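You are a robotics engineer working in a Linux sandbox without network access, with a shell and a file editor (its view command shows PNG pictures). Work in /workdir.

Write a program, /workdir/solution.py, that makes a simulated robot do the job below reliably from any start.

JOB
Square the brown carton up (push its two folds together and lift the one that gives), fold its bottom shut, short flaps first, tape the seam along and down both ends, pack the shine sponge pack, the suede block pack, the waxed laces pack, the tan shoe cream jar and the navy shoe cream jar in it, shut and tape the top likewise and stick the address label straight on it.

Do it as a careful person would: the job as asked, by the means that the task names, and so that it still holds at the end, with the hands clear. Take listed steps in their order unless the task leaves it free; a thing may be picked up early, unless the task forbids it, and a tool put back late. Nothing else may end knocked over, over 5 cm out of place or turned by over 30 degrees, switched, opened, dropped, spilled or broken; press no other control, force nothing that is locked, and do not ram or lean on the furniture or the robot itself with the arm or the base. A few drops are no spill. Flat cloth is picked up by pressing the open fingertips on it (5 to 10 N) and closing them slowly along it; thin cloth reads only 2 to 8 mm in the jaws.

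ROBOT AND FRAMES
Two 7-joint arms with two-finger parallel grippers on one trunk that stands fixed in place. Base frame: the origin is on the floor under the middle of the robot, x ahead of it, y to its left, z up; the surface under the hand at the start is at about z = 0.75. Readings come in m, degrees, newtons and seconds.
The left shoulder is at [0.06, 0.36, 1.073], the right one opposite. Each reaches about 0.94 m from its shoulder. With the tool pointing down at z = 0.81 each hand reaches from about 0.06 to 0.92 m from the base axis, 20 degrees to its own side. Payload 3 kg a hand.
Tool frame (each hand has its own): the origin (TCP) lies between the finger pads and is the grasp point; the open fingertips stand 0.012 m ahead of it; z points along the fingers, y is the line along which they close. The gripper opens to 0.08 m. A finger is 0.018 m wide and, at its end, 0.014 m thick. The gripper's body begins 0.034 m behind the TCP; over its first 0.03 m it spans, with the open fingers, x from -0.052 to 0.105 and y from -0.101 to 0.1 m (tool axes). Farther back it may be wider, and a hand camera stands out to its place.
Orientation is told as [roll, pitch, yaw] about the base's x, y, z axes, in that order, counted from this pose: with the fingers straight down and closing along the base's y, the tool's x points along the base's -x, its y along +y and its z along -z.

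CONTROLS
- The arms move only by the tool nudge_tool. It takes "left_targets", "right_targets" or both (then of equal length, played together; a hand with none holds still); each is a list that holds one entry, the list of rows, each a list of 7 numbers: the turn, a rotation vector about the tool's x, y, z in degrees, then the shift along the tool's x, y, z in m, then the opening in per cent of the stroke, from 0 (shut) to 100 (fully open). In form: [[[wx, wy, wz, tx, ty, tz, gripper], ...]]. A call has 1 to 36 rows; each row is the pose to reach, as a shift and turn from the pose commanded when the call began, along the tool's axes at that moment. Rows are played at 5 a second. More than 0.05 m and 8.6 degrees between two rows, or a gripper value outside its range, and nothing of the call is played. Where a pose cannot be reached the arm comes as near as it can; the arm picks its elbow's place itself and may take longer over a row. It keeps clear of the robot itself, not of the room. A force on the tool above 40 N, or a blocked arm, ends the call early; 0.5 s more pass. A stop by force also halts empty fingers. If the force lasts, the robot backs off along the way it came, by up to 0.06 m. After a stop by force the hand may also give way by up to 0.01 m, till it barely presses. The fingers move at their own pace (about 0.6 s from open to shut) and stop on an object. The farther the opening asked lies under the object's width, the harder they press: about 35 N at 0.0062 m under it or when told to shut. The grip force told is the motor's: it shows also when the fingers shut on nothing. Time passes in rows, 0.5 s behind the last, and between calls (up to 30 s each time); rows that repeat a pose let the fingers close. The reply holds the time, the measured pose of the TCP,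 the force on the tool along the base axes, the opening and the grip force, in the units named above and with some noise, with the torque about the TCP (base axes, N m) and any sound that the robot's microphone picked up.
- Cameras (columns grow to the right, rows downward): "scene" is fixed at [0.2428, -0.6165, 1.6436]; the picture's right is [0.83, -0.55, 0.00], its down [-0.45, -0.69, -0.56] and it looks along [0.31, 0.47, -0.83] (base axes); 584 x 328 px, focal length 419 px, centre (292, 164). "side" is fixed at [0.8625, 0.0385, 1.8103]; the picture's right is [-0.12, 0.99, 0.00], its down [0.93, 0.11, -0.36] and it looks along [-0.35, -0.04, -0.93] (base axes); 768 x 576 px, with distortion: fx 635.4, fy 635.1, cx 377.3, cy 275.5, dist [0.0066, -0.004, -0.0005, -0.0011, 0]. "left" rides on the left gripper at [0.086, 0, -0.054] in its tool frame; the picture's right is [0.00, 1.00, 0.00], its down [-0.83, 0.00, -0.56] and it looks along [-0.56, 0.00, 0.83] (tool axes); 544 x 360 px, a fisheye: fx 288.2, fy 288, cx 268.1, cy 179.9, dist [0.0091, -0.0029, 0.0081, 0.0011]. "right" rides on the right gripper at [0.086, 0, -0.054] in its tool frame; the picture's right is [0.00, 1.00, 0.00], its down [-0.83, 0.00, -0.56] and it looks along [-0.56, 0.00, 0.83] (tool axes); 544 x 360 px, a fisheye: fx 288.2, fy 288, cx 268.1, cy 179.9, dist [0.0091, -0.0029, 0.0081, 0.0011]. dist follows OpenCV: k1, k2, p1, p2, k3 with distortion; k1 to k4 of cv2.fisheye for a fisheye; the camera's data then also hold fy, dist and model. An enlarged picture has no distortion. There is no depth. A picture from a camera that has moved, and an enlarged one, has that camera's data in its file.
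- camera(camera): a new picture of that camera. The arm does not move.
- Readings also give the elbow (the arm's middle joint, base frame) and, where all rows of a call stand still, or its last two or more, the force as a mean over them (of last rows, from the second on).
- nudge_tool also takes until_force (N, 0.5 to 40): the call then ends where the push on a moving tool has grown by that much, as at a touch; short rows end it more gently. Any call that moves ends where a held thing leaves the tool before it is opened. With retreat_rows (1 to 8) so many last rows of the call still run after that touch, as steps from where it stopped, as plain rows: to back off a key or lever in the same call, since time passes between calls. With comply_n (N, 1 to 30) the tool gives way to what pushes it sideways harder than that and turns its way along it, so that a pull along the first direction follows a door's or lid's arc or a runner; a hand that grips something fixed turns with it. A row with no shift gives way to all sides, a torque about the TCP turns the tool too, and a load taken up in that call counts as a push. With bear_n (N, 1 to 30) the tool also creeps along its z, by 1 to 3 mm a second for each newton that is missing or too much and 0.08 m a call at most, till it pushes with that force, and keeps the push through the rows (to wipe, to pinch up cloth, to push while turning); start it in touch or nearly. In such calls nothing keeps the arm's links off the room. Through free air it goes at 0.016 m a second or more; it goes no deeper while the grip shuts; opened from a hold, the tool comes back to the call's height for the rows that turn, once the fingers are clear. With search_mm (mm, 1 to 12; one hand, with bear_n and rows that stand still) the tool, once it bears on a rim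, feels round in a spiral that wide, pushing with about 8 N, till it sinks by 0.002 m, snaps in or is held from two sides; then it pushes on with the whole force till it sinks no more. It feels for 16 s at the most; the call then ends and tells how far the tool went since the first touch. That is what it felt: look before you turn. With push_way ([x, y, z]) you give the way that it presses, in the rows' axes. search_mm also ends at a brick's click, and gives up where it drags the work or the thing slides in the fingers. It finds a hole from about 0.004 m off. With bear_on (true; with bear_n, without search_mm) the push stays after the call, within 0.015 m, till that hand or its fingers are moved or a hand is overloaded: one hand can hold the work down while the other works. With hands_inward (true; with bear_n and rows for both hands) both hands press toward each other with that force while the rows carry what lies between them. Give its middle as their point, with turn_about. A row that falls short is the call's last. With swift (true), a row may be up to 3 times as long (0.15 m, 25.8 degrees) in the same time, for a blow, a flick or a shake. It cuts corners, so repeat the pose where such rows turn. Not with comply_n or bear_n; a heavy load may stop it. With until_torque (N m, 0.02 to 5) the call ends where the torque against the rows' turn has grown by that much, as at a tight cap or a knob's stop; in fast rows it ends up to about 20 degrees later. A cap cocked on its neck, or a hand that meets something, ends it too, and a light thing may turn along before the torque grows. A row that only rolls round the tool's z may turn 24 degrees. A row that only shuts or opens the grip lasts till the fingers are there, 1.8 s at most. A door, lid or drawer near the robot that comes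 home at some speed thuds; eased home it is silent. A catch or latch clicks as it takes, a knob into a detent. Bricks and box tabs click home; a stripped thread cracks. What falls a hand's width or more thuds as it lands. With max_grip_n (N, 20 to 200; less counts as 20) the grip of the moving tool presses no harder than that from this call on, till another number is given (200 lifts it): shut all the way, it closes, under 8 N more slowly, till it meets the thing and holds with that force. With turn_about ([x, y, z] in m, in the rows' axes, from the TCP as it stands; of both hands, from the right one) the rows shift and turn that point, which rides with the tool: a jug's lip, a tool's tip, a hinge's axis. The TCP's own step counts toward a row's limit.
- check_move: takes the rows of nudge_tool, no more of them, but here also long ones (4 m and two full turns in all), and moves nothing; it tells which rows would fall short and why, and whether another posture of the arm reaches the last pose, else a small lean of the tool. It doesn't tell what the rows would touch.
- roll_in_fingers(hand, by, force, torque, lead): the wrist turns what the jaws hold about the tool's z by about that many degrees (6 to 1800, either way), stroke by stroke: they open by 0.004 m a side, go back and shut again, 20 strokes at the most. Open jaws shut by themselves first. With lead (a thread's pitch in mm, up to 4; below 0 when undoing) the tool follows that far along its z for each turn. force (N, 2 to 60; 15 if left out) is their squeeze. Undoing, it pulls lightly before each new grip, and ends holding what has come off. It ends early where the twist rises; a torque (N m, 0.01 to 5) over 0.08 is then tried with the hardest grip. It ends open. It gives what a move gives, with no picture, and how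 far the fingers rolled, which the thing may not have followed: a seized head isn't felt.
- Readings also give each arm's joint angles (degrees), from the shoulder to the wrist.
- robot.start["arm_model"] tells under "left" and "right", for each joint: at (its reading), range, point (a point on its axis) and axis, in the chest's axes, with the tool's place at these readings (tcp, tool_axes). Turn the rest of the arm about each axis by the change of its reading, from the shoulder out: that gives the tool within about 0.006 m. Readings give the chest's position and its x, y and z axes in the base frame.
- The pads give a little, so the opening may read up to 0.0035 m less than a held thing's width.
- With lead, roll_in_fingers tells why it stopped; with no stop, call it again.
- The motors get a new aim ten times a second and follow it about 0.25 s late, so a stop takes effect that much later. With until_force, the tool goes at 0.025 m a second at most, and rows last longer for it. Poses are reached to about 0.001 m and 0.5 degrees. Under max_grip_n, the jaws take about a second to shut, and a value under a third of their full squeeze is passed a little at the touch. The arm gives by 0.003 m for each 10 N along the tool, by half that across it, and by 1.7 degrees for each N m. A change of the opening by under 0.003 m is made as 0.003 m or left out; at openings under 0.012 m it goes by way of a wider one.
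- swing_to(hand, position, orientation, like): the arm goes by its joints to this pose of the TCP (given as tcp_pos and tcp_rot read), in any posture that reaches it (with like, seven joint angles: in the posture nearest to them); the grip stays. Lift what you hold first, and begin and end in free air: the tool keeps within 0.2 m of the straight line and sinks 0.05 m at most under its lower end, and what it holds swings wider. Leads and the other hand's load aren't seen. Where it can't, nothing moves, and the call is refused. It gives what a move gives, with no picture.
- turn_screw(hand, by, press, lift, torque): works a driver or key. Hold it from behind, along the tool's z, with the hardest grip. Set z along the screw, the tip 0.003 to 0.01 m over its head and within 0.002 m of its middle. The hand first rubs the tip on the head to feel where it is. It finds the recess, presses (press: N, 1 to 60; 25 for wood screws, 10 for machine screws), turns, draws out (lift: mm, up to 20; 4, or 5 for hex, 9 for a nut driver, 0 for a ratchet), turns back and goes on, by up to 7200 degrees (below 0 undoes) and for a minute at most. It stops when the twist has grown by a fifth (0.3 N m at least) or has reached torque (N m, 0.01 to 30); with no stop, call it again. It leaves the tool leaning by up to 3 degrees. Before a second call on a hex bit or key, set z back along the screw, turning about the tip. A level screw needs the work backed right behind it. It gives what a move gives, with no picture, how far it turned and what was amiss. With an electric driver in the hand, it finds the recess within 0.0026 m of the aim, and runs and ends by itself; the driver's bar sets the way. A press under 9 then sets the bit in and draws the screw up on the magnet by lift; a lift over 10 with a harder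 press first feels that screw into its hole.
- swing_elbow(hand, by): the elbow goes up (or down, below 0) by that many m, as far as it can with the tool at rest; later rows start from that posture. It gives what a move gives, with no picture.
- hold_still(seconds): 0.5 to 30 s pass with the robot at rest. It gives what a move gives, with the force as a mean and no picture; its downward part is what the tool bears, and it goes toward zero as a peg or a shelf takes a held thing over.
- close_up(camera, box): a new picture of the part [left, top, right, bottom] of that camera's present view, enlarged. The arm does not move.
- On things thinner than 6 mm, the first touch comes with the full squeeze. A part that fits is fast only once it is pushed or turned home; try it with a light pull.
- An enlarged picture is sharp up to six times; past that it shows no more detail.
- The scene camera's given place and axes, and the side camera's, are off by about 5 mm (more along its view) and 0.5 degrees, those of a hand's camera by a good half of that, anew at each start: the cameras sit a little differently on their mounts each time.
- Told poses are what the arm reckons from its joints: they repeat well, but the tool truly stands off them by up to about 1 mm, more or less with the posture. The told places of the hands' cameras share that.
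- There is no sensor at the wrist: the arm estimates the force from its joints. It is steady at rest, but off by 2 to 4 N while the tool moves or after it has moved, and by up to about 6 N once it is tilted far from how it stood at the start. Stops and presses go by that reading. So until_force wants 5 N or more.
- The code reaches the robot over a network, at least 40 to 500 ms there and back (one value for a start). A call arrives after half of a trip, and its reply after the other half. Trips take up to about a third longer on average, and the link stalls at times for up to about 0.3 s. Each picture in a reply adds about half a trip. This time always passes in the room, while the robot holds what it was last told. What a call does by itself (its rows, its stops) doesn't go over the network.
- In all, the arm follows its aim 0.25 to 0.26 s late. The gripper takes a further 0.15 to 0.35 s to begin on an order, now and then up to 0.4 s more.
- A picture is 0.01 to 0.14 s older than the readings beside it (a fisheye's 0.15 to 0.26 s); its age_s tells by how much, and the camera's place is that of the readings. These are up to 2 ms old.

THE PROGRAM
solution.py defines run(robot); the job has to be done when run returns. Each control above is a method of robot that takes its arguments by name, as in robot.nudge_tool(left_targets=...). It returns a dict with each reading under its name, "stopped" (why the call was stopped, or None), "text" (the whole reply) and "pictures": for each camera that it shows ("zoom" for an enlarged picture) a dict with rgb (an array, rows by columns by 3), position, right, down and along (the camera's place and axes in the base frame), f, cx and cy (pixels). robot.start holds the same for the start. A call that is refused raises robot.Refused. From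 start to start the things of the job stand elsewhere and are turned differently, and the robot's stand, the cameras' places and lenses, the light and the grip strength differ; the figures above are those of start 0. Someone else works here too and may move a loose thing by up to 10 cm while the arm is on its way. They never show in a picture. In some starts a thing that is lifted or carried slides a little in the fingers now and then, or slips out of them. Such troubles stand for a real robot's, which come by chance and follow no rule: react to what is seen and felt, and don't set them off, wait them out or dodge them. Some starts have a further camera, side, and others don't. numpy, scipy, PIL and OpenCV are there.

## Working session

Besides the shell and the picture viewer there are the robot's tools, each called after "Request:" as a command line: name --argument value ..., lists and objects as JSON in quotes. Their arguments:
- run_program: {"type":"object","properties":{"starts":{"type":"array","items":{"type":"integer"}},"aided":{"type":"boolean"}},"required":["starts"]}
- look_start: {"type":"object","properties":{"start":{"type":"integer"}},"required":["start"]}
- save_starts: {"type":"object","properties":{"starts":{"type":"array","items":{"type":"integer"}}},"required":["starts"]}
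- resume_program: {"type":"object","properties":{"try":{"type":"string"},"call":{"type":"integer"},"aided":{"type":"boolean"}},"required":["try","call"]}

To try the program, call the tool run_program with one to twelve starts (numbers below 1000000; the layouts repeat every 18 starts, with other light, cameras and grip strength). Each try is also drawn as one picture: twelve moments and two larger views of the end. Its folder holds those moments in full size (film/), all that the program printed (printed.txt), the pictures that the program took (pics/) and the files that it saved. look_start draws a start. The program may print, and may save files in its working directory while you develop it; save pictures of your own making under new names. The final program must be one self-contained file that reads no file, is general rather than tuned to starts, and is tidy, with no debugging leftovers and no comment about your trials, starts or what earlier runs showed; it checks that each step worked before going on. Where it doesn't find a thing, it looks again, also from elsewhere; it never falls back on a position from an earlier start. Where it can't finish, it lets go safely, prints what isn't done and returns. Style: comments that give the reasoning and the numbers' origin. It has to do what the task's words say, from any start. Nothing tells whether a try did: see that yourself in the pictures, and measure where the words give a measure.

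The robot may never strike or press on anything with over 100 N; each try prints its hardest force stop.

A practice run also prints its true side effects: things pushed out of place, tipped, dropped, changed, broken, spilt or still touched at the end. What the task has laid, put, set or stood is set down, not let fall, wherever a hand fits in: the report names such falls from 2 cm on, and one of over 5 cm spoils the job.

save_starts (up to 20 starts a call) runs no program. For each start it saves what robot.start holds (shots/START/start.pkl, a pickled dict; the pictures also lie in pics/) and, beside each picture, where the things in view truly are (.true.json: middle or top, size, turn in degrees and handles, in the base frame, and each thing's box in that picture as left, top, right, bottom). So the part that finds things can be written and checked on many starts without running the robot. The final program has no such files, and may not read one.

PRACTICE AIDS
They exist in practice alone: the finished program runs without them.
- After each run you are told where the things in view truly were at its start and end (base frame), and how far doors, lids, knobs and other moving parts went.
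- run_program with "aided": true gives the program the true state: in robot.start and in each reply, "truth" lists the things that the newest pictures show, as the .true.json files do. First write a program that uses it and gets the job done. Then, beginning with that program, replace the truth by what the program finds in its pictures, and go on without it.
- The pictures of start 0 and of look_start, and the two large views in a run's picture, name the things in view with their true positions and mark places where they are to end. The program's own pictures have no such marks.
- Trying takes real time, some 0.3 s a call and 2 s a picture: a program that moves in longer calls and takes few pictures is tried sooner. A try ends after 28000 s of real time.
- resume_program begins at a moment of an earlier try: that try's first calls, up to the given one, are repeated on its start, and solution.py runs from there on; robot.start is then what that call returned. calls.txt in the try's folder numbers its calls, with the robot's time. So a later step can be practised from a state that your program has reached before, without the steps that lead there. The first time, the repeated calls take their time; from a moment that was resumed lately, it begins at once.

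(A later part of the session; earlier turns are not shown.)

```bash
cd /workdir; cat src/c_job.py
```

```text
TABLE = 0.75
FLAT_LEN = 0.41
PARK = {h: V(0.55, 0.42 * SIDE[h], 1.13) for h in HANDS}


def park(b, h, R=DOWN, swivel=55):
    b.swing(h, PARK[h], R, swivel)


CAMERA_AT, CAMERA_TILT = V(0.086, 0, -0.054), 34


def aim(b, h, target, azimuth, down, far, swivel=45):
    """Bring the hand's camera `far` from the target, on its side `azimuth`, looking `down` degrees off the vertical."""
    home = math.degrees(math.atan2(*(SHOULDER[h] - target)[1::-1]))
    for nearer in (0, 0.1, 0.2, 0.35, 0.5, 1):
        side = heading(azimuth + wrap(home - azimuth) * nearer)
        R = hand(leaning(side, down - CAMERA_TILT), side)
        p = target + (side * sind(down) + Z * cosd(down)) * far - R @ CAMERA_AT
        if any(True for q in postures(h, p, R, swivel)):
            break
    b.swing(h, p, R, swivel); show(b, f'aim {nearer or ""}')
    if b.g[h] < 99: b.go(**{h: (None, None, 100)})


def watch(b, c, top, tag=''):
    for h in sorted(HANDS, key=lambda h: norm(b.p[h] - at(c, top))): aim(b, h, at(c, max(TABLE + 0.03, top - 0.06)), SIDE[h] * K['waz'], 36, 0.46, K['wsw'])
    return [b.picture(h, tag) for h in HANDS]


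def survey(b):
    out = []
    for h in HANDS:
        for azimuth, down in K['sv']:
            aim(b, h, V(0.6, 0.27 * SIDE[h], TABLE), azimuth * SIDE[h], down, 0.42); out.append(b.picture(h, 'survey'))
    return out


def slide_flat(b, c, yaw, to):
    """c: middle of the flat"""
    def poses(c, yaw, z):
        f, e = heading(yaw), heading(yaw + 90)
        return {h: (at(c + f * 0.08 + e * along, z), hand(leaning(-f, lean), SIDE[h] * e), 0) for h, along in zip(HANDS, (0.13, -0.085))}
    lean = 15 * ramp(c[0], 0.62, 0.72)
    z = TABLE + 0.014 + TIP + FINGER_THICK * sind(lean)
    for h, (p, R, g) in poses(c, yaw, TABLE + 0.2).items(): b.swing(h, p, R, 50)
    b.go(**poses(c, yaw, z + 0.05), hold=2); b.picture('left', 'flat hover')
    b.go(**poses(c, yaw, z + 0.001), step=0.015); show(b, 'near')
    b.go(left=(None,), right=(None,), hold=8, bear_n=8); show(b, 'bear')
    b.go(**{h: (at(p, b.p[h][2]), R) for h, (p, R, g) in poses(to, 0, z).items()}, step=0.008, turn=2, bear_n=8); show(b, 'slid')
    b.go(**{h: (b.p[h] + Z * 0.12,) for h in HANDS})


def open_tube(b, x, y_left, x_end, top=106):
    UP, RR = hand(-Z, Y), hand(-Z, -Y)
    def poses(th, xx, squeeze, depth, shift):
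        tipL = V(xx, y_left - shift, TABLE + 0.002 + 0.009 * ramp(th, 50, 62))
        RL = rot(X, -8 * ramp(th, 48, 58) - 12 * ramp(th, 62, 74)) @ UP
        n = Y * sind(th) + Z * cosd(th)
        corner = V(xx, tipL[1], TABLE + 0.004)
        if th > 40:
            gap = max((corner + n * 0.004 - q) @ n for q in (tipL, tipL + RL @ V(-0.043, 0, -0.052)))
            corner = corner - Y * gap / sind(th)
        else: corner = corner - Y * 0.004 * th / 40
        fold = corner - Y * (0.24 + 0.17 * cosd(th) + 0.004 * sind(th)) + Z * (0.17 * sind(th) - 0.004 * cosd(th))
        tipR = fold + Y * (squeeze - depth * math.tan(math.radians(max(0, th - 90)))) - Z * depth
        tipR[2] = max(tipR[2], TABLE + 0.0095 + (0.002 * (th - 2) if th < 6 else 0))
        return (tipL - RL @ V(-FINGER_HALF, 0, TIP), RL), (tipR - RR @ V(-FINGER_HALF, 0, TIP), RR)
    def follow(S): b.go(left=[s[0] for s in S], right=[s[1] for s in S])
    pl = V(x, y_left + 0.009 + 0.006, TABLE + 0.014); pr = V(x, y_left - 0.41 - 0.009 - 0.006, TABLE + 0.0215)
    b.swing('left', pl + Z * 0.2, UP, 55); b.swing('right', pr + Z * 0.2, RR, 55)
    b.go(left=(pl + Z * 0.05, UP, 60), right=(pr + Z * 0.05, RR, 60), hold=1)
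    b.go(left=(pl,), right=(pr,), step=0.015); show(b, 'down')
    b.go(right=(pr + Y * 0.012,), step=0.004); show(b, 'near')
    y_left += 0.006
    L, R = poses(2, x, 0.0127, 0.002, 0)
    b.go(left=L, right=R, step=0.002, hold=1); show(b, 'squeeze')
    follow([poses(t, x, 0.0127 * (1 - ramp(t, 10, 55)), 0.002, 0) for t in np.r_[2.7:6:0.7, 6:30:1.6, 30:54:2]]); show(b, 'first')
    b.wait(2)
    follow([poses(t, x, 0, 0.002, 0) for t in np.arange(50, 13, -4)]); show(b, 'let go')
    b.go(right=[(pr + Z * 0.025,), (pr + Z * 0.002,)], step=0.01); show(b, 'lower')
    follow([poses(t, x + (x_end - x) * ramp(t, 60, 95), 0.01 * ramp(t, 7, 12) * (1 - ramp(t, 12, 55)), 0.014 + 0.008 * ramp(t, 70, 90),
                  min(0.11, 0.17 * (1 - cosd(t))) * ramp(t, 30, 45)) for t in np.r_[8:16:1, 16:40:2, 40:top + 0.1:1.5]]); show(b, 'top')
    b.wait(6)
    follow([poses(t, x_end, 0, 0.022, 0.11) for t in np.arange(top, 44, -3)]); show(b, 'back')
    b.go(left=[(b.p['left'] + Z * 0.02,), (b.p['left'] + Y * 0.02 + Z * 0.25,)], right=[(b.p['right'] - Y * 0.01 + Z * 0.03,), (b.p['right'] - Y * 0.02 + Z * 0.15,)])


HALF_U, HALF_W = 0.122, 0.087       # wall mid-planes
CARD = 0.004
FLAP = 0.086
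TOP_UP, TOP_DOWN = 0.853, 0.9385
PSI = 45


def box_axes(yaw):
    return heading(yaw), heading(yaw + 90)


def follow(b, steps, **options):
    return b.go(**{h: [s[h] for s in steps] for h in steps[0]}, **options)


def stand_up(b, edge, to):
    """edge: middle of the upper long flap's free edge"""
    h = K['sh']
    R = hand(heading(K['sy'] * ramp(-edge[1], 0.1, 0.22)), SIDE[h] * Y * K.get('sc', 1))
    UP = rot(Y, 90) @ R
    P = edge + X * 0.026; ahead = R[:, 2]
    b.swing(h, at(P + X * 0.08, 1.08), UP, K['su']); show(b, 'su swung')
    b.go(**{h: [(P + V(-0.04, 0, 0.1), R, 70), (P - X * 0.052,)]}); show(b, 'su front')
    b.go(**{h: (P,)}, step=0.02); show(b, 'su in')
    b.go(**{h: (P, R, 0)}, hold=3); show(b, 'su shut')
    b.go(**{h: (P + Z * 0.1,)}, step=0.015, hold=2); show(b, 'su lift')
    b.go(**{h: [(at(to, TABLE + 0.31), rot(Y, 100) @ R)]}, turn=4, hold=3); show(b, 'su turned')
    b.go(**{h: [(at(to, TABLE + 0.246), UP)]}, step=0.008, hold=3); show(b, 'su down')
    b.go(**{h: [(None, None, 40)] * 4 + [(b.p[h] + Z * 0.12,)]}, step=0.02); show(b, 'su off')


def flap_grips(c, yaw, th, z, g=None):
    w, u = box_axes(yaw)
    d = w * sind(th) - u * cosd(th)
    return {h: (at(c, z) + SIDE[h] * u * HALF_U, hand(-Z, -d), g) for h in HANDS}


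def square_up(b, c, yaw0, th0, mid, c1, yaw1, z, th1=138):
    over = flap_grips(c, yaw0, th0, z + 0.12)
    for h in HANDS: b.swing(h, *over[h][:2], 45); show(b, 'sq over')
    b.go(**flap_grips(c, yaw0, th0, z + 0.06, 50), hold=1)
    b.go(**flap_grips(c, yaw0, th0, z), step=0.02)
    b.go(**flap_grips(c, yaw0, th0, z, 0), hold=3); show(b, 'sq pinch')
    if th1 > 90:
        follow(b, [flap_grips(c + (mid - c) * ramp(k, 0, 0.4), yaw0 * (1 - k), th0 + (th1 - th0) * k, z + 0.002) for k in np.linspace(0, 1, 22)[1:]]); show(b, 'sq bent')
        b.wait(5)
        follow(b, [flap_grips(mid, 0, t, z + 0.002) for t in np.linspace(th1, 90, 11)[1:]]); show(b, 'sq back')
        c, yaw0 = mid, 0
    follow(b, [flap_grips(c + (c1 - c) * k, yaw0 + (yaw1 - yaw0) * k, 90, z + 0.002) for k in np.linspace(0, 1, 15)] + [flap_grips(c1, yaw1, 90, z)]); show(b, 'sq yawed')
    follow(b, [flap_grips(c1, yaw1, 90, z, 50)] * 3 + [flap_grips(c1, yaw1, 90, z + 0.1)], step=0.02); show(b, 'sq off')


def fold_short(b, c, yaw, top):
    w, u = box_axes(yaw); pivot = top - 0.0065
    R = {'left': hand(-Z, w * K['fsc']), 'right': hand(leaning(-w, 16 * ramp(c[0], 0.6, 0.66)), -w)}
    def poses(inset, dz): return {h: (at(c + SIDE[h] * u * (HALF_U - inset + 0.054), pivot + dz) - R[h][:, 2] * TIP, R[h], 100) for h in HANDS}
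    def along(way, **kw): follow(b, [poses(*p) for p in way], **kw)
    for h in HANDS: b.swing(h, *poses(-0.02, 0.14)[h][:2], 45); show(b, 'fs over')
    along([(-0.02, 0.11)], hold=2)
    along([(-0.02, 0.036)], step=0.02); show(b, 'fs beside')
    along([(-0.004, 0.036), (0.012, 0.035), (0.026, 0.028), (0.036, 0.016), (0.038, 0.0)], step=0.004); show(b, 'fs level')
    along([(0.038, -0.024), (0.036, -0.028), (0.032, -0.031)], step=0.003); show(b, 'fs under')
    b.wait(5)
    along([(0.038, -0.02), (0.038, 0.04)], step=0.008)
    along([(0.0, 0.13)]); show(b, 'fs off')


def long_flap_pose(s, c, yaw, top, phi, r, lean, inside=False):
    """Fingertips on the long flap of side s, r from its crease, with the flap turned in by phi."""
    w, u = box_axes(yaw)
    R = hand(leaning(s * w, lean), s * w)
    along = -s * w * sind(phi) + Z * cosd(phi)
    n = (s * w * cosd(phi) + Z * sind(phi)) * (-1 if inside else 1)
    tip = at(c + s * w * HALF_W, top - CARD / 2) + along * r + n * CARD / 2
    lead = R @ V(FINGER_HALF if inside else -FINGER_HALF, 0, TIP)
    if (phi < -lean) != inside:      # the flap's free edge meets the side of the fingers
        return tip + (along + R[:, 2]) * (FLAP - r) - lead, R, 100
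    corner = min((R @ V(k * FINGER_HALF, 0, TIP) for k in (-1, 1)), key=lambda v: v @ n)
    return tip - lead + n * ((lead - corner) @ n), R, 100


def fold_long(b, c, yaw, top, start=-15, upto=90):
    w, u = box_axes(yaw)
    def poses(phi, out=0.0, lift=0.0):
        r = 0.064 - 0.004 * ramp(phi, -30, 0) - 0.014 * ramp(phi, 30, 80)
        found = {h: long_flap_pose(SIDE[h], c, yaw, top, phi, r, K['lean'][h]) for h in HANDS}
        return {h: (p + Z * lift + SIDE[h] * (u * K['stagger'] + w * out), R, g) for h, (p, R, g) in found.items()}
    for h in HANDS: b.swing(h, *poses(start, 0.035, 0.13)[h][:2], 45); show(b, 'fl over')
    b.go(**poses(start, 0.035), step=0.02); show(b, 'fl beside')
    b.go(**poses(start), step=0.007); show(b, 'fl at')
    follow(b, [poses(p) for p in np.linspace(start, upto, int((upto - start) / 3.9) + 1)]); show(b, 'fl shut')
    b.wait(4)
    b.go(**{h: (b.p[h] + SIDE[h] * w * 0.03 + Z * 0.1,) for h in HANDS}, step=0.01); show(b, 'fl off')


def splay(b, c, yaw, top):
    def poses(phi, lift=0.0):
        out = {'left': long_flap_pose(-1, c, yaw, top, phi, 0.058, K['spn'], True),
               'right': long_flap_pose(1, c, yaw, top, max(phi, K['spfar']), 0.058, K['spf'], True)}
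        return {h: (p + Z * lift, R, g) for h, (p, R, g) in out.items()}
    w, u = box_axes(yaw)
    for h in HANDS: b.swing(h, poses(0, 0.13)[h][0] - SIDE[h] * w * 0.04, poses(0)[h][1], K['spsw']); show(b, 'sp over')
    follow(b, [poses(10, 0.06), poses(10)], step=0.02); show(b, 'sp in')
    follow(b, [poses(p) for p in np.arange(5, -86, -5)]); show(b, 'sp out')
    b.wait(3)
    follow(b, [poses(-60), poses(-35), poses(-25, 0.06), poses(-60, 0.17)], step=0.02); show(b, 'sp off')


ROLLER = 0.014
GRIP_AT = V(-0.191, 0.031, 0.0)         # TCP from the roller's middle, along the gun, across it, and up


def gun_hand():
    return hand(X * sind(K['t']) - Z * cosd(K['t']), X)


def gun_pose(roller, travel, lean):
    ahead = leaning(travel, lean); up = np.cross(Z, travel)
    G = np.column_stack([ahead, np.cross(up, ahead), up])
    return roller + G @ GRIP_AT, G @ gun_hand()


def gun_grip(handle, yaw):
    f, e = box_axes(yaw)
    return at(handle + f * 0.042, 0.789 + K['gz']), np.column_stack([f, e, Z]) @ gun_hand()


def shift_gun(b, handle, yaw, by):
    P, R = gun_grip(handle, yaw); f, e = box_axes(yaw)
    R = hand(-Z, -f); P = at(P, 0.809)
    b.swing('right', P + Z * 0.2, R, 50); show(b, 'gs over')
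    b.go(right=(P + Z * 0.08, R, 55)); b.picture('right', 'gs hover')
    b.go(right=(P,), step=0.02)
    b.go(right=(P, R, 0), hold=3); show(b, 'gs shut')
    b.go(right=(P + e * by,), step=0.007)
    b.go(right=[(None, None, 45)] * 3 + [(P + e * by + Z * 0.2,)]); show(b, 'gs off')


def take_gun(b, handle, yaw):
    P, R = gun_grip(handle, yaw)
    b.swing('right', P + Z * 0.2, R, K['gsw']); show(b, 'g over')
    b.go(right=(P + Z * 0.07, R, 45)); b.picture('right', 'g hover')
    b.go(right=(P,), step=0.015)
    b.go(right=(P, R, 0), hold=4); show(b, 'g shut')
    b.go(right=(P + Z * 0.04,), step=0.01); show(b, 'g lift'); b.picture('right', 'g held')


def gun_route(handle, gyaw, c, yaw, top):
    """from above the gun's place to beside the carton's right end"""
    P, R = gun_grip(handle, gyaw); w, u = box_axes(yaw)
    p1, R1 = gun_pose(at(c - u * (HALF_U + 0.06), top + 0.03), u, K['l0'])
    return [(P + Z * 0.04, R), (at(P, 1.08), R), (p1, R1)]


def tape(b, c, yaw, top):
    w, u = box_axes(yaw); end = HALF_U + CARD / 2; ROUND = 0.003
    def G(along, dz, lean): return gun_pose(at(c + u * along, top + dz), u, lean)
    def on(along, dz, a, lean, press=K['press']):
        """Roller pressed on the carton where the surface faces a degrees from up toward the travel."""
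        n, d = u * sind(a) + Z * cosd(a), u * cosd(a) - Z * sind(a)
        F = press * (n - 0.25 * d); p, R = gun_pose(at(c + u * along, top + dz) + n * (ROLLER + ROUND), u, lean)
        soft = unit(np.cross(w, at(c + u * along, top + dz) + n * ROLLER - p))
        return p - 0.0003 * F - 0.0013 * soft * (soft @ F), R
    e = end - ROUND; l0, l1 = K['l0'], K['l1']
    R = hand(leaning(u, 25), u)
    tip = at(c + u * 0.07, top)
    b.swing('left', tip + Z * 0.18 + u * 0.03, R, 45); show(b, 'h over')
    b.go(left=(tip + Z * 0.09, R, 100))
    b.go(left=(tip + Z * 0.022,), step=0.008); show(b, 'h near')
    b.go(left=(tip + Z * 0.008,), step=0.002, hold=2); show(b, 'h press')
    b.elbow('right', K['e0'])
    b.go(right=G(-end - ROLLER - 0.015, -0.06, l0), step=0.02); show(b, 't near')
    b.go(right=on(-e, -0.06, -90, l0), step=0.004, hold=2); show(b, 't wall')
    b.go(right=on(-e, -ROUND, -90, l0), step=0.004); show(b, 't up')
    b.go(right=[on(-e, -ROUND, a, l0 + (a + 90) / 6) for a in range(-80, 1, 10)]); show(b, 't corner')
    b.elbow('right', K['e1'])
    b.go(right=on(-0.03, -ROUND, 0, l0 + 15), step=0.005); show(b, 't half')
    b.elbow('right', K['e2'])
    b.go(left=(tip + Z * 0.06 + u * 0.01,), step=0.015)
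    R2 = hand(leaning(w, K['l2']), w); tip = at(c + w * 0.074 + u * K['hu'], top)
    b.go(left=[(tip + Z * 0.08 + u * 0.06 + w * 0.03, R2), (tip + Z * 0.03,)]); show(b, 'h2 near')
    b.go(left=(tip + Z * 0.008,), step=0.004, hold=2); show(b, 'h2 press')
    b.go(right=[on(a, -ROUND, 0, l0 + 15 + (40 - l0 - 15) * ramp(a, -0.03, end)) for a in np.linspace(-0.025, e, 30)]); show(b, 't top')
    b.go(right=[G(end + 0.013, 0.013, 44), G(end + 0.021, 0.002, 50), G(end + 0.021, -0.014, l1)], step=0.005, turn=3); show(b, 't corner2')
    b.go(right=G(end + ROLLER - 0.011, -0.013, l1), step=0.003, hold=1); show(b, 't wall2')
    b.go(right=G(end + ROLLER - 0.011, -0.056, l1), step=0.004, hold=1); show(b, 't down')
    b.go(right=[G(end + ROLLER + 0.02, -0.056, l1), G(end + ROLLER + 0.02, 0.04, 40)], step=0.02); show(b, 't off')
    b.go(left=[(tip + Z * 0.04 + w * 0.02,), (tip + Z * 0.07 + Y * 0.12,)]); show(b, 'h2 off')
    park(b, 'left')
    b.go(right=G(-0.03, 0.06, 5)); show(b, 't back'); b.picture('right', 'g held2')
    b.elbow('right', K['e1'])


def put_gun(b, route):
    b.go(right=route[:0:-1]); b.elbow('right', K['e3']); b.go(right=route[0]); show(b, 'gp near')
    b.go(right=(route[0][0] - Z * 0.039,), step=0.008, hold=1); show(b, 'gp down')
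    b.go(right=[(None, None, 45)] * 3 + [(route[0][0] + Z * 0.16,)]); show(b, 'gp off')


def turn_shut_box(b, c, yaw, c1, top):
    def poses(c, yaw, gap, dz):
        w, u = box_axes(yaw)
        return {h: (at(c + SIDE[h] * u * (HALF_U + CARD / 2 + FINGER_HALF + gap), top + dz), hand(-Z, SIDE[h] * u), 100) for h in HANDS}
    for h in HANDS: b.swing(h, *poses(c, yaw, 0.015, 0.13)[h][:2], 50); show(b, 'y over')
    follow(b, [poses(c, yaw, 0.015, 0.05), poses(c, yaw, 0.015, -0.022)], step=0.02)
    b.go(**poses(c, yaw, -0.002, -0.022), step=0.004, hold=1); show(b, 'y clamp')
    follow(b, [poses(c + (c1 - c) * k, yaw * (1 - k), -0.002, -0.018) for k in np.linspace(0, 1, 20)] + [poses(c1, 0, -0.002, -0.022)]); show(b, 'y turned')
    follow(b, [poses(c1, 0, 0.02, -0.022), poses(c1, 0, 0.03, 0.12)], step=0.015); show(b, 'y off')


def flip(b, c, yaw):
    w, u = box_axes(yaw); DEPTH = 0.09
    def poses(roll, tilt, z, gap):
        """tilt: of the fingers toward the camera's side"""
        out = {}
        for h in HANDS:
            camera = rot(u, roll * K['way']) @ -Z; inward = -SIDE[h] * u
            R = hand(inward * cosd(tilt) + camera * sind(tilt), camera)
            touch = at(c, z) - inward * (HALF_U + CARD / 2 + gap + FINGER_HALF * abs(sind(tilt)))
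            out[h] = (touch - R[:, 2] * TIP, R, 100)
        return out
    z0, z1, high = TOP_DOWN - DEPTH, TABLE + DEPTH, K['high']
    for h in HANDS: b.swing(h, *poses(0, 47, z0 + 0.16, 0.03)[h][:2], K['fsw']); show(b, 'f over')
    follow(b, [poses(0, 47, z0 + 0.03, 0.02), poses(0, 47, z0, 0.012)], step=0.02); show(b, 'f beside')
    b.go(**poses(0, 47, z0, -0.003), step=0.004, hold=1); show(b, 'f clamp')
    b.go(**poses(0, 47, z0 + 0.04, -0.003), step=0.01); show(b, 'f lift')
    follow(b, [poses(0, 47 * (1 - k) + 10 * k, z0 + 0.04 + (high - z0 - 0.04) * k, -0.003) for k in np.linspace(0, 1, 8)[1:]]); show(b, 'f level')
    for lo in (0, 90):
        follow(b, [poses(r, 10 * cosd(r), high, -0.003) for r in np.arange(lo + 6, lo + 91, 6)]); show(b, f'f roll {lo + 90}')
    follow(b, [poses(180, -10 - 16 * k, high + (z1 + 0.02 - high) * k, -0.003) for k in np.linspace(0, 1, 8)[1:]]); show(b, 'f low')
    b.go(**poses(180, -26, z1, -0.003), step=0.004, hold=1); show(b, 'f down')
    follow(b, [poses(180, -26, z1 + 0.002, 0.012), poses(180, -26, z1 + 0.06, 0.03), poses(180, -60, z1 + 0.2, 0.08)], step=0.02); show(b, 'f off')


def pack(b, c, yaw, item, camera_yaw, width, height, w_in, w_at, bottom, jar):
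    w, u = box_axes(yaw); toward = heading(camera_yaw); tilt = 7 if jar else 0
    R = hand(leaning(toward, tilt), toward)
    ahead = 0.003 if jar else 0.005     # the fingers take it this far off its middle, toward the camera
    P = at(item + toward * ahead, 0.759 + height + TIP - (0.010 if jar else 0.016))
    opening = min(100, (width + 0.024) / 0.0008)
    b.swing('left', at(P, 1.02), R, K['psw']); show(b, 'p over')
    b.go(left=(P + Z * 0.06, R, opening)); b.picture('left', 'p hover')
    b.go(left=(P,), step=0.015)
    b.go(left=(P, R, 0), hold=5, max_grip_n=20); show(b, 'p shut')
    side = w if jar else -w
    R2 = hand(leaning(side, tilt), side); Q = at(c + w * w_at + side * ahead, P[2] - 0.759 + bottom); Q0 = Q + w * (w_in - w_at)
    b.go(left=(P + Z * 0.05,), step=0.015)
    b.go(left=[(at(P, 1.02),), (at(Q0, 1.02), R2)]); show(b, 'p above')
    b.go(left=(Q0 + Z * 0.05,), step=0.02)
    b.go(left=[(Q0 + Z * 0.011,), (Q + Z * 0.003,), (Q,)], step=0.005, hold=1); show(b, 'p down')
    b.go(left=[(None, None, (width + 0.012) / 0.0008)] * 4 + [(Q + Z * 0.05,)], step=0.015)
    b.go(left=(at(Q, 1.02), None, 100), max_grip_n=200); show(b, 'p off'); b.picture('left', 'p in')


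GOODS = (('shine sponge pack', 0, .048, .036, .022, .032, .754), ('suede block pack', 180, .04, .026, .028, .032, .79), ('waxed laces pack', 180, .03, .022, .026, .032, .816),
         ('tan shoe cream jar', 90, .049, .04, -.054, -.047, .771), ('navy shoe cream jar', 90, .049, .04, -.052, -.048, .7945))


def label_hand(ahead, pitch):
    """Pads on a plane that slopes down along `ahead` by pitch."""
    return hand(ahead * cosd(pitch) - Z * sind(pitch), np.cross(Z, ahead) * K['lside'])


def take_label(b, L, yaw):
    f, e = box_axes(yaw); pitch = K['lp']
    R = label_hand(f, pitch)
    P = L - f * (0.057 - 0.018) - R[:, 2] * TIP
    b.swing('right', P + f * K['lof'] + Z * 0.17, label_hand(f, K['lo']), K['lsw']); show(b, 'l over'); b.picture('right', 'l hover')
    b.go(right=[(P - f * 0.03 + Z * 0.05, R, 35), (P - f * 0.025,)]); show(b, 'l front')
    b.go(right=(P,), step=0.01); show(b, 'l in')
    P = P + Z * 0.02 * sind(pitch)
    b.go(right=(P, R, 18), step=0.004); show(b, 'l half')
    b.go(right=(P, R, 0), hold=4); show(b, 'l shut')
    b.go(right=(P + Z * 0.06,), step=0.005)
    b.go(right=(P + Z * 0.17 + f * K['lof'], label_hand(f, K['lo'])), step=0.02); show(b, 'l up'); b.picture('right', 'l held')


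def lay_label(b, c, yaw, top):
    w, u = box_axes(yaw); d = u * K['ld']
    mid = at(c + w * K['lw'], top); far = mid + d * 0.06
    def pose(back, h, pitch):
        R = label_hand(d, pitch)
        return (far - d * back + Z * h - R[:, 2] * TIP, R)
    b.swing('right', *pose(0.065, 0.2, 45), K['lsw2']); show(b, 'l swung')
    b.go(right=pose(0.065, 0.1, 40), step=0.025, turn=5); show(b, 'l above')
    b.go(right=[pose(0.068, 0.072, 40), pose(0.078, 0.05, 44), pose(0.086, 0.032, 54), pose(0.09, 0.02, 64)], step=0.004); show(b, 'l down')
    b.go(right=(None, None, 20), hold=4)
    b.go(right=[(b.p['right'] - d * 0.025 + Z * 0.004,)], step=0.004)
    b.go(right=(b.p['right'] + Z * 0.06,), step=0.01); show(b, 'l off')


def press_label(b, mid, yaw):
    w, u = box_axes(yaw); R = hand(-Z, -u)
    b.swing('right', mid + Z * 0.15, R, 50); show(b, 'lp over')
    for k in (0, 1, -1):
        P = mid + u * 0.038 * k + Z * TIP
        b.go(right=(P + Z * 0.012, R, 25), step=0.03)
        b.go(right=(P - Z * 0.003,), step=0.004, hold=3); show(b, 'lp press')
        b.go(right=(P + Z * 0.012,), step=0.01)
    b.go(right=(P + Z * 0.12,))


K = dict(spn=35, spf=-12, spfar=-60, spsw=60, py=0.21, kx=0.055, e3=70, taz=115, waz=128, wsw=45, sv=((-110, 25), (180, 30), (180, 2), (90, 25)), press=8, lo=52, lof=0.05, lp=40, ld=-1, lsw2=55, e0=88, e1=86, e2=86, sh='right', sy=-15, fsc=1, psi=50, su=40, lean={'left': 0, 'right': 30}, stagger=0.035, t=27, gz=0.002, gsw=76, l0=-10, l1=54, l2=25, hu=0.0, way=1, high=0.96, fsw=40, psw=50, lside=-1, lsw=70, lw=-0.04)
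```

```bash
cd /workdir; cat src/m3.py; cat src/t_truth.py; cat src/dbg.py
```

```text
STAGES = 'open stand square fold shift tape flip splay pack fold2 tape2 label'.split()
def brief(T, keys=('carton',)):
    out = []
    for n, t in T.items():
        if any(k in n for k in keys) and 'leaflet' not in n and 'inside' not in n:
            n = n.replace('brown carton ', '').replace('brown carton', 'C').replace(' flap', '').replace('bottom', 'bot')
            out.append(f"{n}={t['now']:.0f}" if 'now' in t else f"{n}@{t.get('centre', t.get('top'))} y{t.get('yaw')} t{t.get('tilt')}".replace(', ', ','))
    return '; '.join(out)
def main(b, DRY=None):
    import os
    todo = STAGES[STAGES.index(FROM):STAGES.index(UPTO) + 1] if not DRY else os.environ.get('S', ' '.join(STAGES)).split()
    def stage(n):
        if n in todo: log(f'=== {n} begins after call {b.robot.n}')
        return n in todo
    def ignore(*names):
        if DRY: b.robot.ignore = set(names)
    def seen(c, top, tag, need='brown carton'):
        if not DRY: KNOWN.clear()
        watch(b, c, top, tag)
        if DRY: return DRY
        for cam in ('side', 'scene'):
            if need not in KNOWN:
                try: b.picture(cam, 'extra')
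                except b.robot.Refused: pass
        log(f'[{b.robot.n}] {tag}:', brief(KNOWN)); return dict(KNOWN)
    def theta(T): return ([t['now'] if 'back' not in n else 180 - t['now'] for n, t in T.items() if n.endswith('wall')] + [90])[0]
    def box(c, yaw, top, tag, th=90):
        T = seen(c, top, tag)
        if DRY: return c, yaw, th
        th = theta(T); F = V(*T['brown carton']['centre']); yaw = wrap(T['brown carton']['yaw'] + 65, 180) + 25; w, u = box_axes(yaw); s = 1 if F[2] > 0.85 else -1
        c1 = at(F + s * HALF_W * (w * sind(th) - u * cosd(th)), 0); log('   box', c1.round(4), yaw, th, 'Fz', F[2], 'off', (c1 - at(c, 0)).round(4))
        return c1, yaw, th
    def gun(h2, gy):
        aim(b, 'right', at(h2 + V(0.06, -0.04, 0), 0.8), 180, 30, 0.3); b.picture('right', 'gun')
        if DRY: return h2, gy
        t = KNOWN['red tape gun']; log('   gun', t['handles'][0], t['yaw']); return V(*t['handles'][0]), t['yaw']
    park(b, 'right'); park(b, 'left')
    if DRY and os.environ.get('S'): pass
    elif 'open' in todo: survey(b)
    else:
        for cam in ('left', 'right', 'scene'): b.picture(cam, 'extra')
    T = DRY or {t['name']: t for t in b.robot.start.get('truth') or []}
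    if not DRY: T.update(KNOWN)
    handle, gyaw, right, left = true_scene(T)
    near = min(handle[0] - 0.09, T['order board']['centre'][0] - 0.1125)
    work = V(max(0.58, near + 0.075), np.clip(-0.045, right + 0.195, left - 0.16), 0); psi = K['psi']
    mid = V(work[0], (left + right) / 2, 0); fill = V(work[0], min(left - K['py'], mid[1] + 0.02), 0); log('work', work, 'mid', mid, 'handle', handle)
    def flat(T):
        if DRY or 'brown carton' not in T: return true_flat(T)
        t = T['brown carton']; yaw = t['yaw'] + 90
        return at(V(*t['centre']) - heading(yaw + 90) * 0.085, TABLE), yaw
    if stage('open'):
        c, yaw = flat(T); slack = left - right - FLAT_LEN
        to = V(handle[0] - 0.04, right + FLAT_LEN / 2 + max(0.003, (slack - 0.034) / 2), TABLE)
        c, yaw = flat(seen(c, TABLE, 'flat'))
        for attempt in range(3):
            slide_flat(b, c, yaw, to); c, yaw = flat(seen(to, TABLE, 'slid'))
            if DRY: c, yaw = to, 0
            log('to', to, 'is', c, yaw)
            if norm(c - to) < 0.012 and abs(yaw) < 2.5: break
        x = max(c[0], 0.6 + K['kx'] * ramp(-mid[1], 0, 0.12))
        open_tube(b, c[0], c[1] + FLAT_LEN / 2, x)
    if stage('stand'):
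        T2 = seen(V(max(0.6, handle[0] - 0.04), mid[1] - 0.07, 0), 0.89, 'open')
        th, F = (44, V(x, to[1] - 0.035, 0.752)) if DRY else (theta(T2), V(*T2['brown carton']['centre']))
        edge = F + V(-0.1355, -0.17 * cosd(th) + 0.055, 0.17 * sind(th) + 0.004)
        park(b, 'left'); stand_up(b, edge, mid + V(0.065, 0, 0))
    if stage('square'):
        c, yaw, th = box(mid, 0, 1.022, 'stood', 55); square_up(b, c, yaw, th, mid, work, psi, TABLE + 0.245)
    if stage('fold'):
        c, yaw, th = box(work, psi, 1.022, 'squared'); fold_short(b, c, yaw, TOP_DOWN)
        c, yaw, th = box(work, psi, 1.022, 'short'); fold_long(b, c, yaw, TOP_DOWN)
    h2 = handle + heading(gyaw + 90) * 0.028
    def taping(top, name):
        c, yaw, th = box(work, psi, top + 0.06, name + '0'); park(b, 'left'); h3, gy = gun(h2, gyaw); ignore('handle', 'gun')
        take_gun(b, h3, gy); route = gun_route(h3, gy, c, yaw, top); b.go(right=route); show(b, 'route')
        tape(b, c, yaw, top); put_gun(b, route); ignore(); c, yaw, _ = box(c, yaw, top, name + '1'); w, u = box_axes(yaw)
        aim(b, 'right', at(c - u * 0.1, top - 0.02), yaw - K['taz'], 48, 0.27); b.picture('right', name + ' end')
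        aim(b, 'left', at(c + u * 0.1, top - 0.02), yaw + 75, 48, 0.27); b.picture('left', name + ' end')
        return c, yaw
    if stage('shift'):
        park(b, 'left'); ignore('handle', 'gun'); shift_gun(b, *gun(handle, gyaw), 0.028); ignore()
    if DRY:
        for n in ('gun', 'handle'): c_, h_, y_ = b.robot.O[n]; b.robot.O[n] = (c_ + h2 - handle, h_, y_)
    c, yaw = work, psi
    if stage('tape'): c, yaw = taping(TOP_DOWN, 'tape')
    if stage('flip'):
        if 'tape' not in todo: c, yaw, th = box(work, psi, TOP_DOWN, 'tape1')
        turn_shut_box(b, c, yaw, fill, TOP_DOWN)
        c, yaw, th = box(fill, 0, TOP_DOWN, 'turned'); flip(b, c, yaw)
        
    if stage('splay'):
        c, yaw, th = box(fill, 0, 0.937, 'flipped'); splay(b, c, yaw, TOP_UP)
    if stage('pack'):
        c, yaw, th = box(fill, 0, 0.937, 'splayed'); park(b, 'right')
        for n, cy, *rest in GOODS:
            aim(b, 'left', V(*T[n]['centre']), 180, 30, 0.27); b.picture('left', 'item')
            if not DRY: T.update(KNOWN); log('   ', brief({n: T[n]}, (n,)))
            if DRY: b.robot.ignore |= {n.split()[0]}
            pack(b, c, yaw, V(*T[n]['centre']), cy + (wrap(T[n]['yaw'] + 90 * ('sponge' in n), 180) - 90 * ('sponge' in n) if 'pack' in n else 0), *rest, 'jar' in n)
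    if stage('fold2'):
        c, yaw, th = box(fill, 0, 0.937, 'packed'); log(DRY or brief(KNOWN, ('pack', 'jar'))); square_up(b, c, yaw, 90, fill, work, psi, TOP_UP + 0.06, 90)
        c, yaw, th = box(work, psi, 0.937, 'yawed'); log(DRY or brief(KNOWN, ('pack', 'jar'))); fold_short(b, c, yaw, TOP_UP)
        c, yaw, th = box(work, psi, 0.937, 'short2'); fold_long(b, c, yaw, TOP_UP, -48)
    if stage('tape2'): c, yaw = taping(TOP_UP, 'top')
    if stage('label'):
        if 'tape2' not in todo: c, yaw, th = box(work, psi, TOP_UP, 'top1')
        park(b, 'left'); aim(b, 'right', V(*T['address label']['centre']), 180, 30, 0.27); b.picture('right', 'label')
        if not DRY: T.update(KNOWN)
        ignore('feeder'); take_label(b, V(*T['address label']['centre']), T['address label']['yaw'] + 90); ignore(); lay_label(b, c, yaw, TOP_UP)
        c, yaw, th = box(c, yaw, TOP_UP, 'laid'); park(b, 'left')
        press_label(b, at(c + heading(yaw) * K['lw'] if DRY else KNOWN['address label']['centre'], TOP_UP), yaw)
        box(c, yaw, TOP_UP, 'end'); log(DRY or brief(KNOWN, ('address',)))
    log('=== end after call', b.robot.n)
def dry(b, T):
    import os
    K.update(eval(os.environ.get('K', '{}'))); main(b, T)
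def true_flat(T):
    t = T['brown carton inside']; yaw = t['yaw'] + 90
    return at(V(*t['top']) + heading(yaw) * 0.0445 - heading(yaw + 90) * 0.085, TABLE), yaw
def true_scene(T):
    L = T['address label']; yaw = L['yaw'] + 90; f, e = heading(yaw), heading(yaw + 90)
    gb = V(*L['centre']) + 0.0752 * f + 0.0719 * e
    handle = V(*L['centre']) - 0.019 * f + 0.14 * e
    O = T['order board']; y2 = O['yaw'] + 90
    x = handle[0] - 0.04
    right = max((gb + 0.14 * e + f * s)[1] for s in (-0.17, x + 0.135 - gb[0]))
    left = (V(*O['centre']) - 0.115 * heading(y2 + 90) + heading(y2) * (x - O['centre'][0]))[1]
    return handle, yaw, right, left
def true_tube(b, name=None):
    """lying: middle of the upper long flap's near edge"""
    T = truth(b, ('side', 'scene'), name)
    th = [t['now'] if 'back' not in n else 180 - t['now'] for n, t in T.items() if n.endswith('wall')][0]
    f = V(*T['brown carton']['centre']) if 'brown carton' in T else None
    return T, th, f
def true_box(b, name=None):
    """standing: middle, yaw of w, theta"""
    T = truth(b, ('side', 'scene'), name)
    th = ([t['now'] if 'back' not in n else 180 - t['now'] for n, t in T.items() if n.endswith('wall')] + [90])[0]
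    F = V(*T['brown carton']['centre']); yaw = T['brown carton']['yaw'] + 90
    yaw = wrap(yaw - 25, 180) + 25; w, u = box_axes(yaw); s = 1 if F[2] > 0.85 else -1
    c = at(F + s * HALF_W * (w * sind(th) - u * cosd(th)), 0); log('   box', c.round(4), yaw, th, 'Fz', F[2])
    return c, yaw, th, T
def true_gun(b):
    T = truth(b, ('side', 'scene'), keys=('gun',)); t = T['red tape gun']
    return V(*t['handles'][0]), t['yaw']
from PIL import Image
LOG = open('log.txt', 'w')
def log(*a): print(*a, file=LOG, flush=True)
def swivel_of(b, h):
    q = np.radians(b.last[h + '_joint angles']) * JOINT_SIGN[h]
    R3 = Rz(q[0]) @ Ry(q[1]) @ Rz(q[2]); e = R3 @ UPPER_ARM; d = unit(e + R3 @ Ry(q[3]) @ FOREARM)
    up = unit(Z - d * d[2]); return math.degrees(math.atan2(e @ (-SIDE[h] * np.cross(d, up)), e @ up))
def show(b, tag='', hands=None):
    L = b.last; s = f"[{b.robot.n}] {tag} t={L.get('time')} {(L.get('stopped') or '')[:90]}"
    for h in hands or getattr(b, 'moved', HANDS):
        s += '\n    ' + ' '.join(str(x).replace(' ', '') for x in (h[0], [round(v, 3) for v in L[h + '_tcp_pos']], [round(v) for v in L[h + '_tcp_rot']], 'F', [round(v) for v in L[h + '_ft_force']], 'T', [round(v, 1) for v in L[h + '_torque']], 'w', L[h + '_grip_width'], 'q', [round(v) for v in L[h + '_joint angles']], 'sw', round(swivel_of(b, h))))
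    log(s)
import json
VIEWS = open('views.json', 'w'); KNOWN = {}
def record(b, camera, tag, reply):
    KNOWN.update({t['name']: t for t in reply.get('truth') or []})
    print(json.dumps(dict(n=b.robot.n, camera=camera, tag=tag, truth=reply.get('truth'), width=reply.get(camera + '_grip_width'), pos=reply.get(camera + '_tcp_pos'), rot=reply.get(camera + '_tcp_rot')), default=lambda a: np.asarray(a).tolist()), file=VIEWS, flush=True)
def save(P, name): Image.fromarray(P['rgb'] if isinstance(P, dict) else P).save(name + '.png')
class Counted:
    def __init__(s, r): s._r = r; s.n = CALL0; s.start = r.start; s.Refused = r.Refused
    def __getattr__(s, k):
        f = getattr(s._r, k)
        def call(**kw):
            s.n += 1; return f(**kw)
        return call
def truth(b, cams=('side',), name=None, keys=('carton',)):
    T = {}
    for c in cams:
        try: P = b.picture(c)
        except b.robot.Refused: P = b.picture('scene')
        if name: save(P, name + ('' if c == cams[0] else '_' + c))
        T.update({t['name']: t for t in b.truth or []})
    out = []
    for n, t in T.items():
        if any(k in n for k in keys) and 'leaflet' not in n:
            n = n.replace('brown carton ', '').replace('brown carton', 'C').replace(' flap', '').replace('bottom', 'bot')
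            out.append(f"{n}={t['now']:.0f}" if 'now' in t else f"{n}@{t.get('centre', t.get('top'))} y{t.get('yaw')} t{t.get('tilt')}".replace(', ', ','))
    log(f'[{b.robot.n}] truth:', '; '.join(out))
    return T
def zoom_at(b, cam, X0, size, name):
    P = b.picture(cam); d = X0 - P['position']; c = d @ P['along']
    u, v = P['cx'] + P['f'] * (d @ P['right']) / c, P['cy'] + P['f'] * (d @ P['down']) / c; r = size * P['f'] / c / 2
    H, W = P['rgb'].shape[:2]
    save(b.robot.close_up(camera=cam, box=[int(x) for x in (max(0, u - r), max(0, v - r * 0.75), min(W, u + r), min(H, v + r * 0.75))])['pictures']['zoom'], name)
def run(robot):
    b = Rig(Counted(robot))
    try: main(b)
    except (Failed, robot.Refused) as e:
        log('ABORT', repr(e)); print('ABORT', e); truth(b, ('side', 'scene'), 'abort')
```

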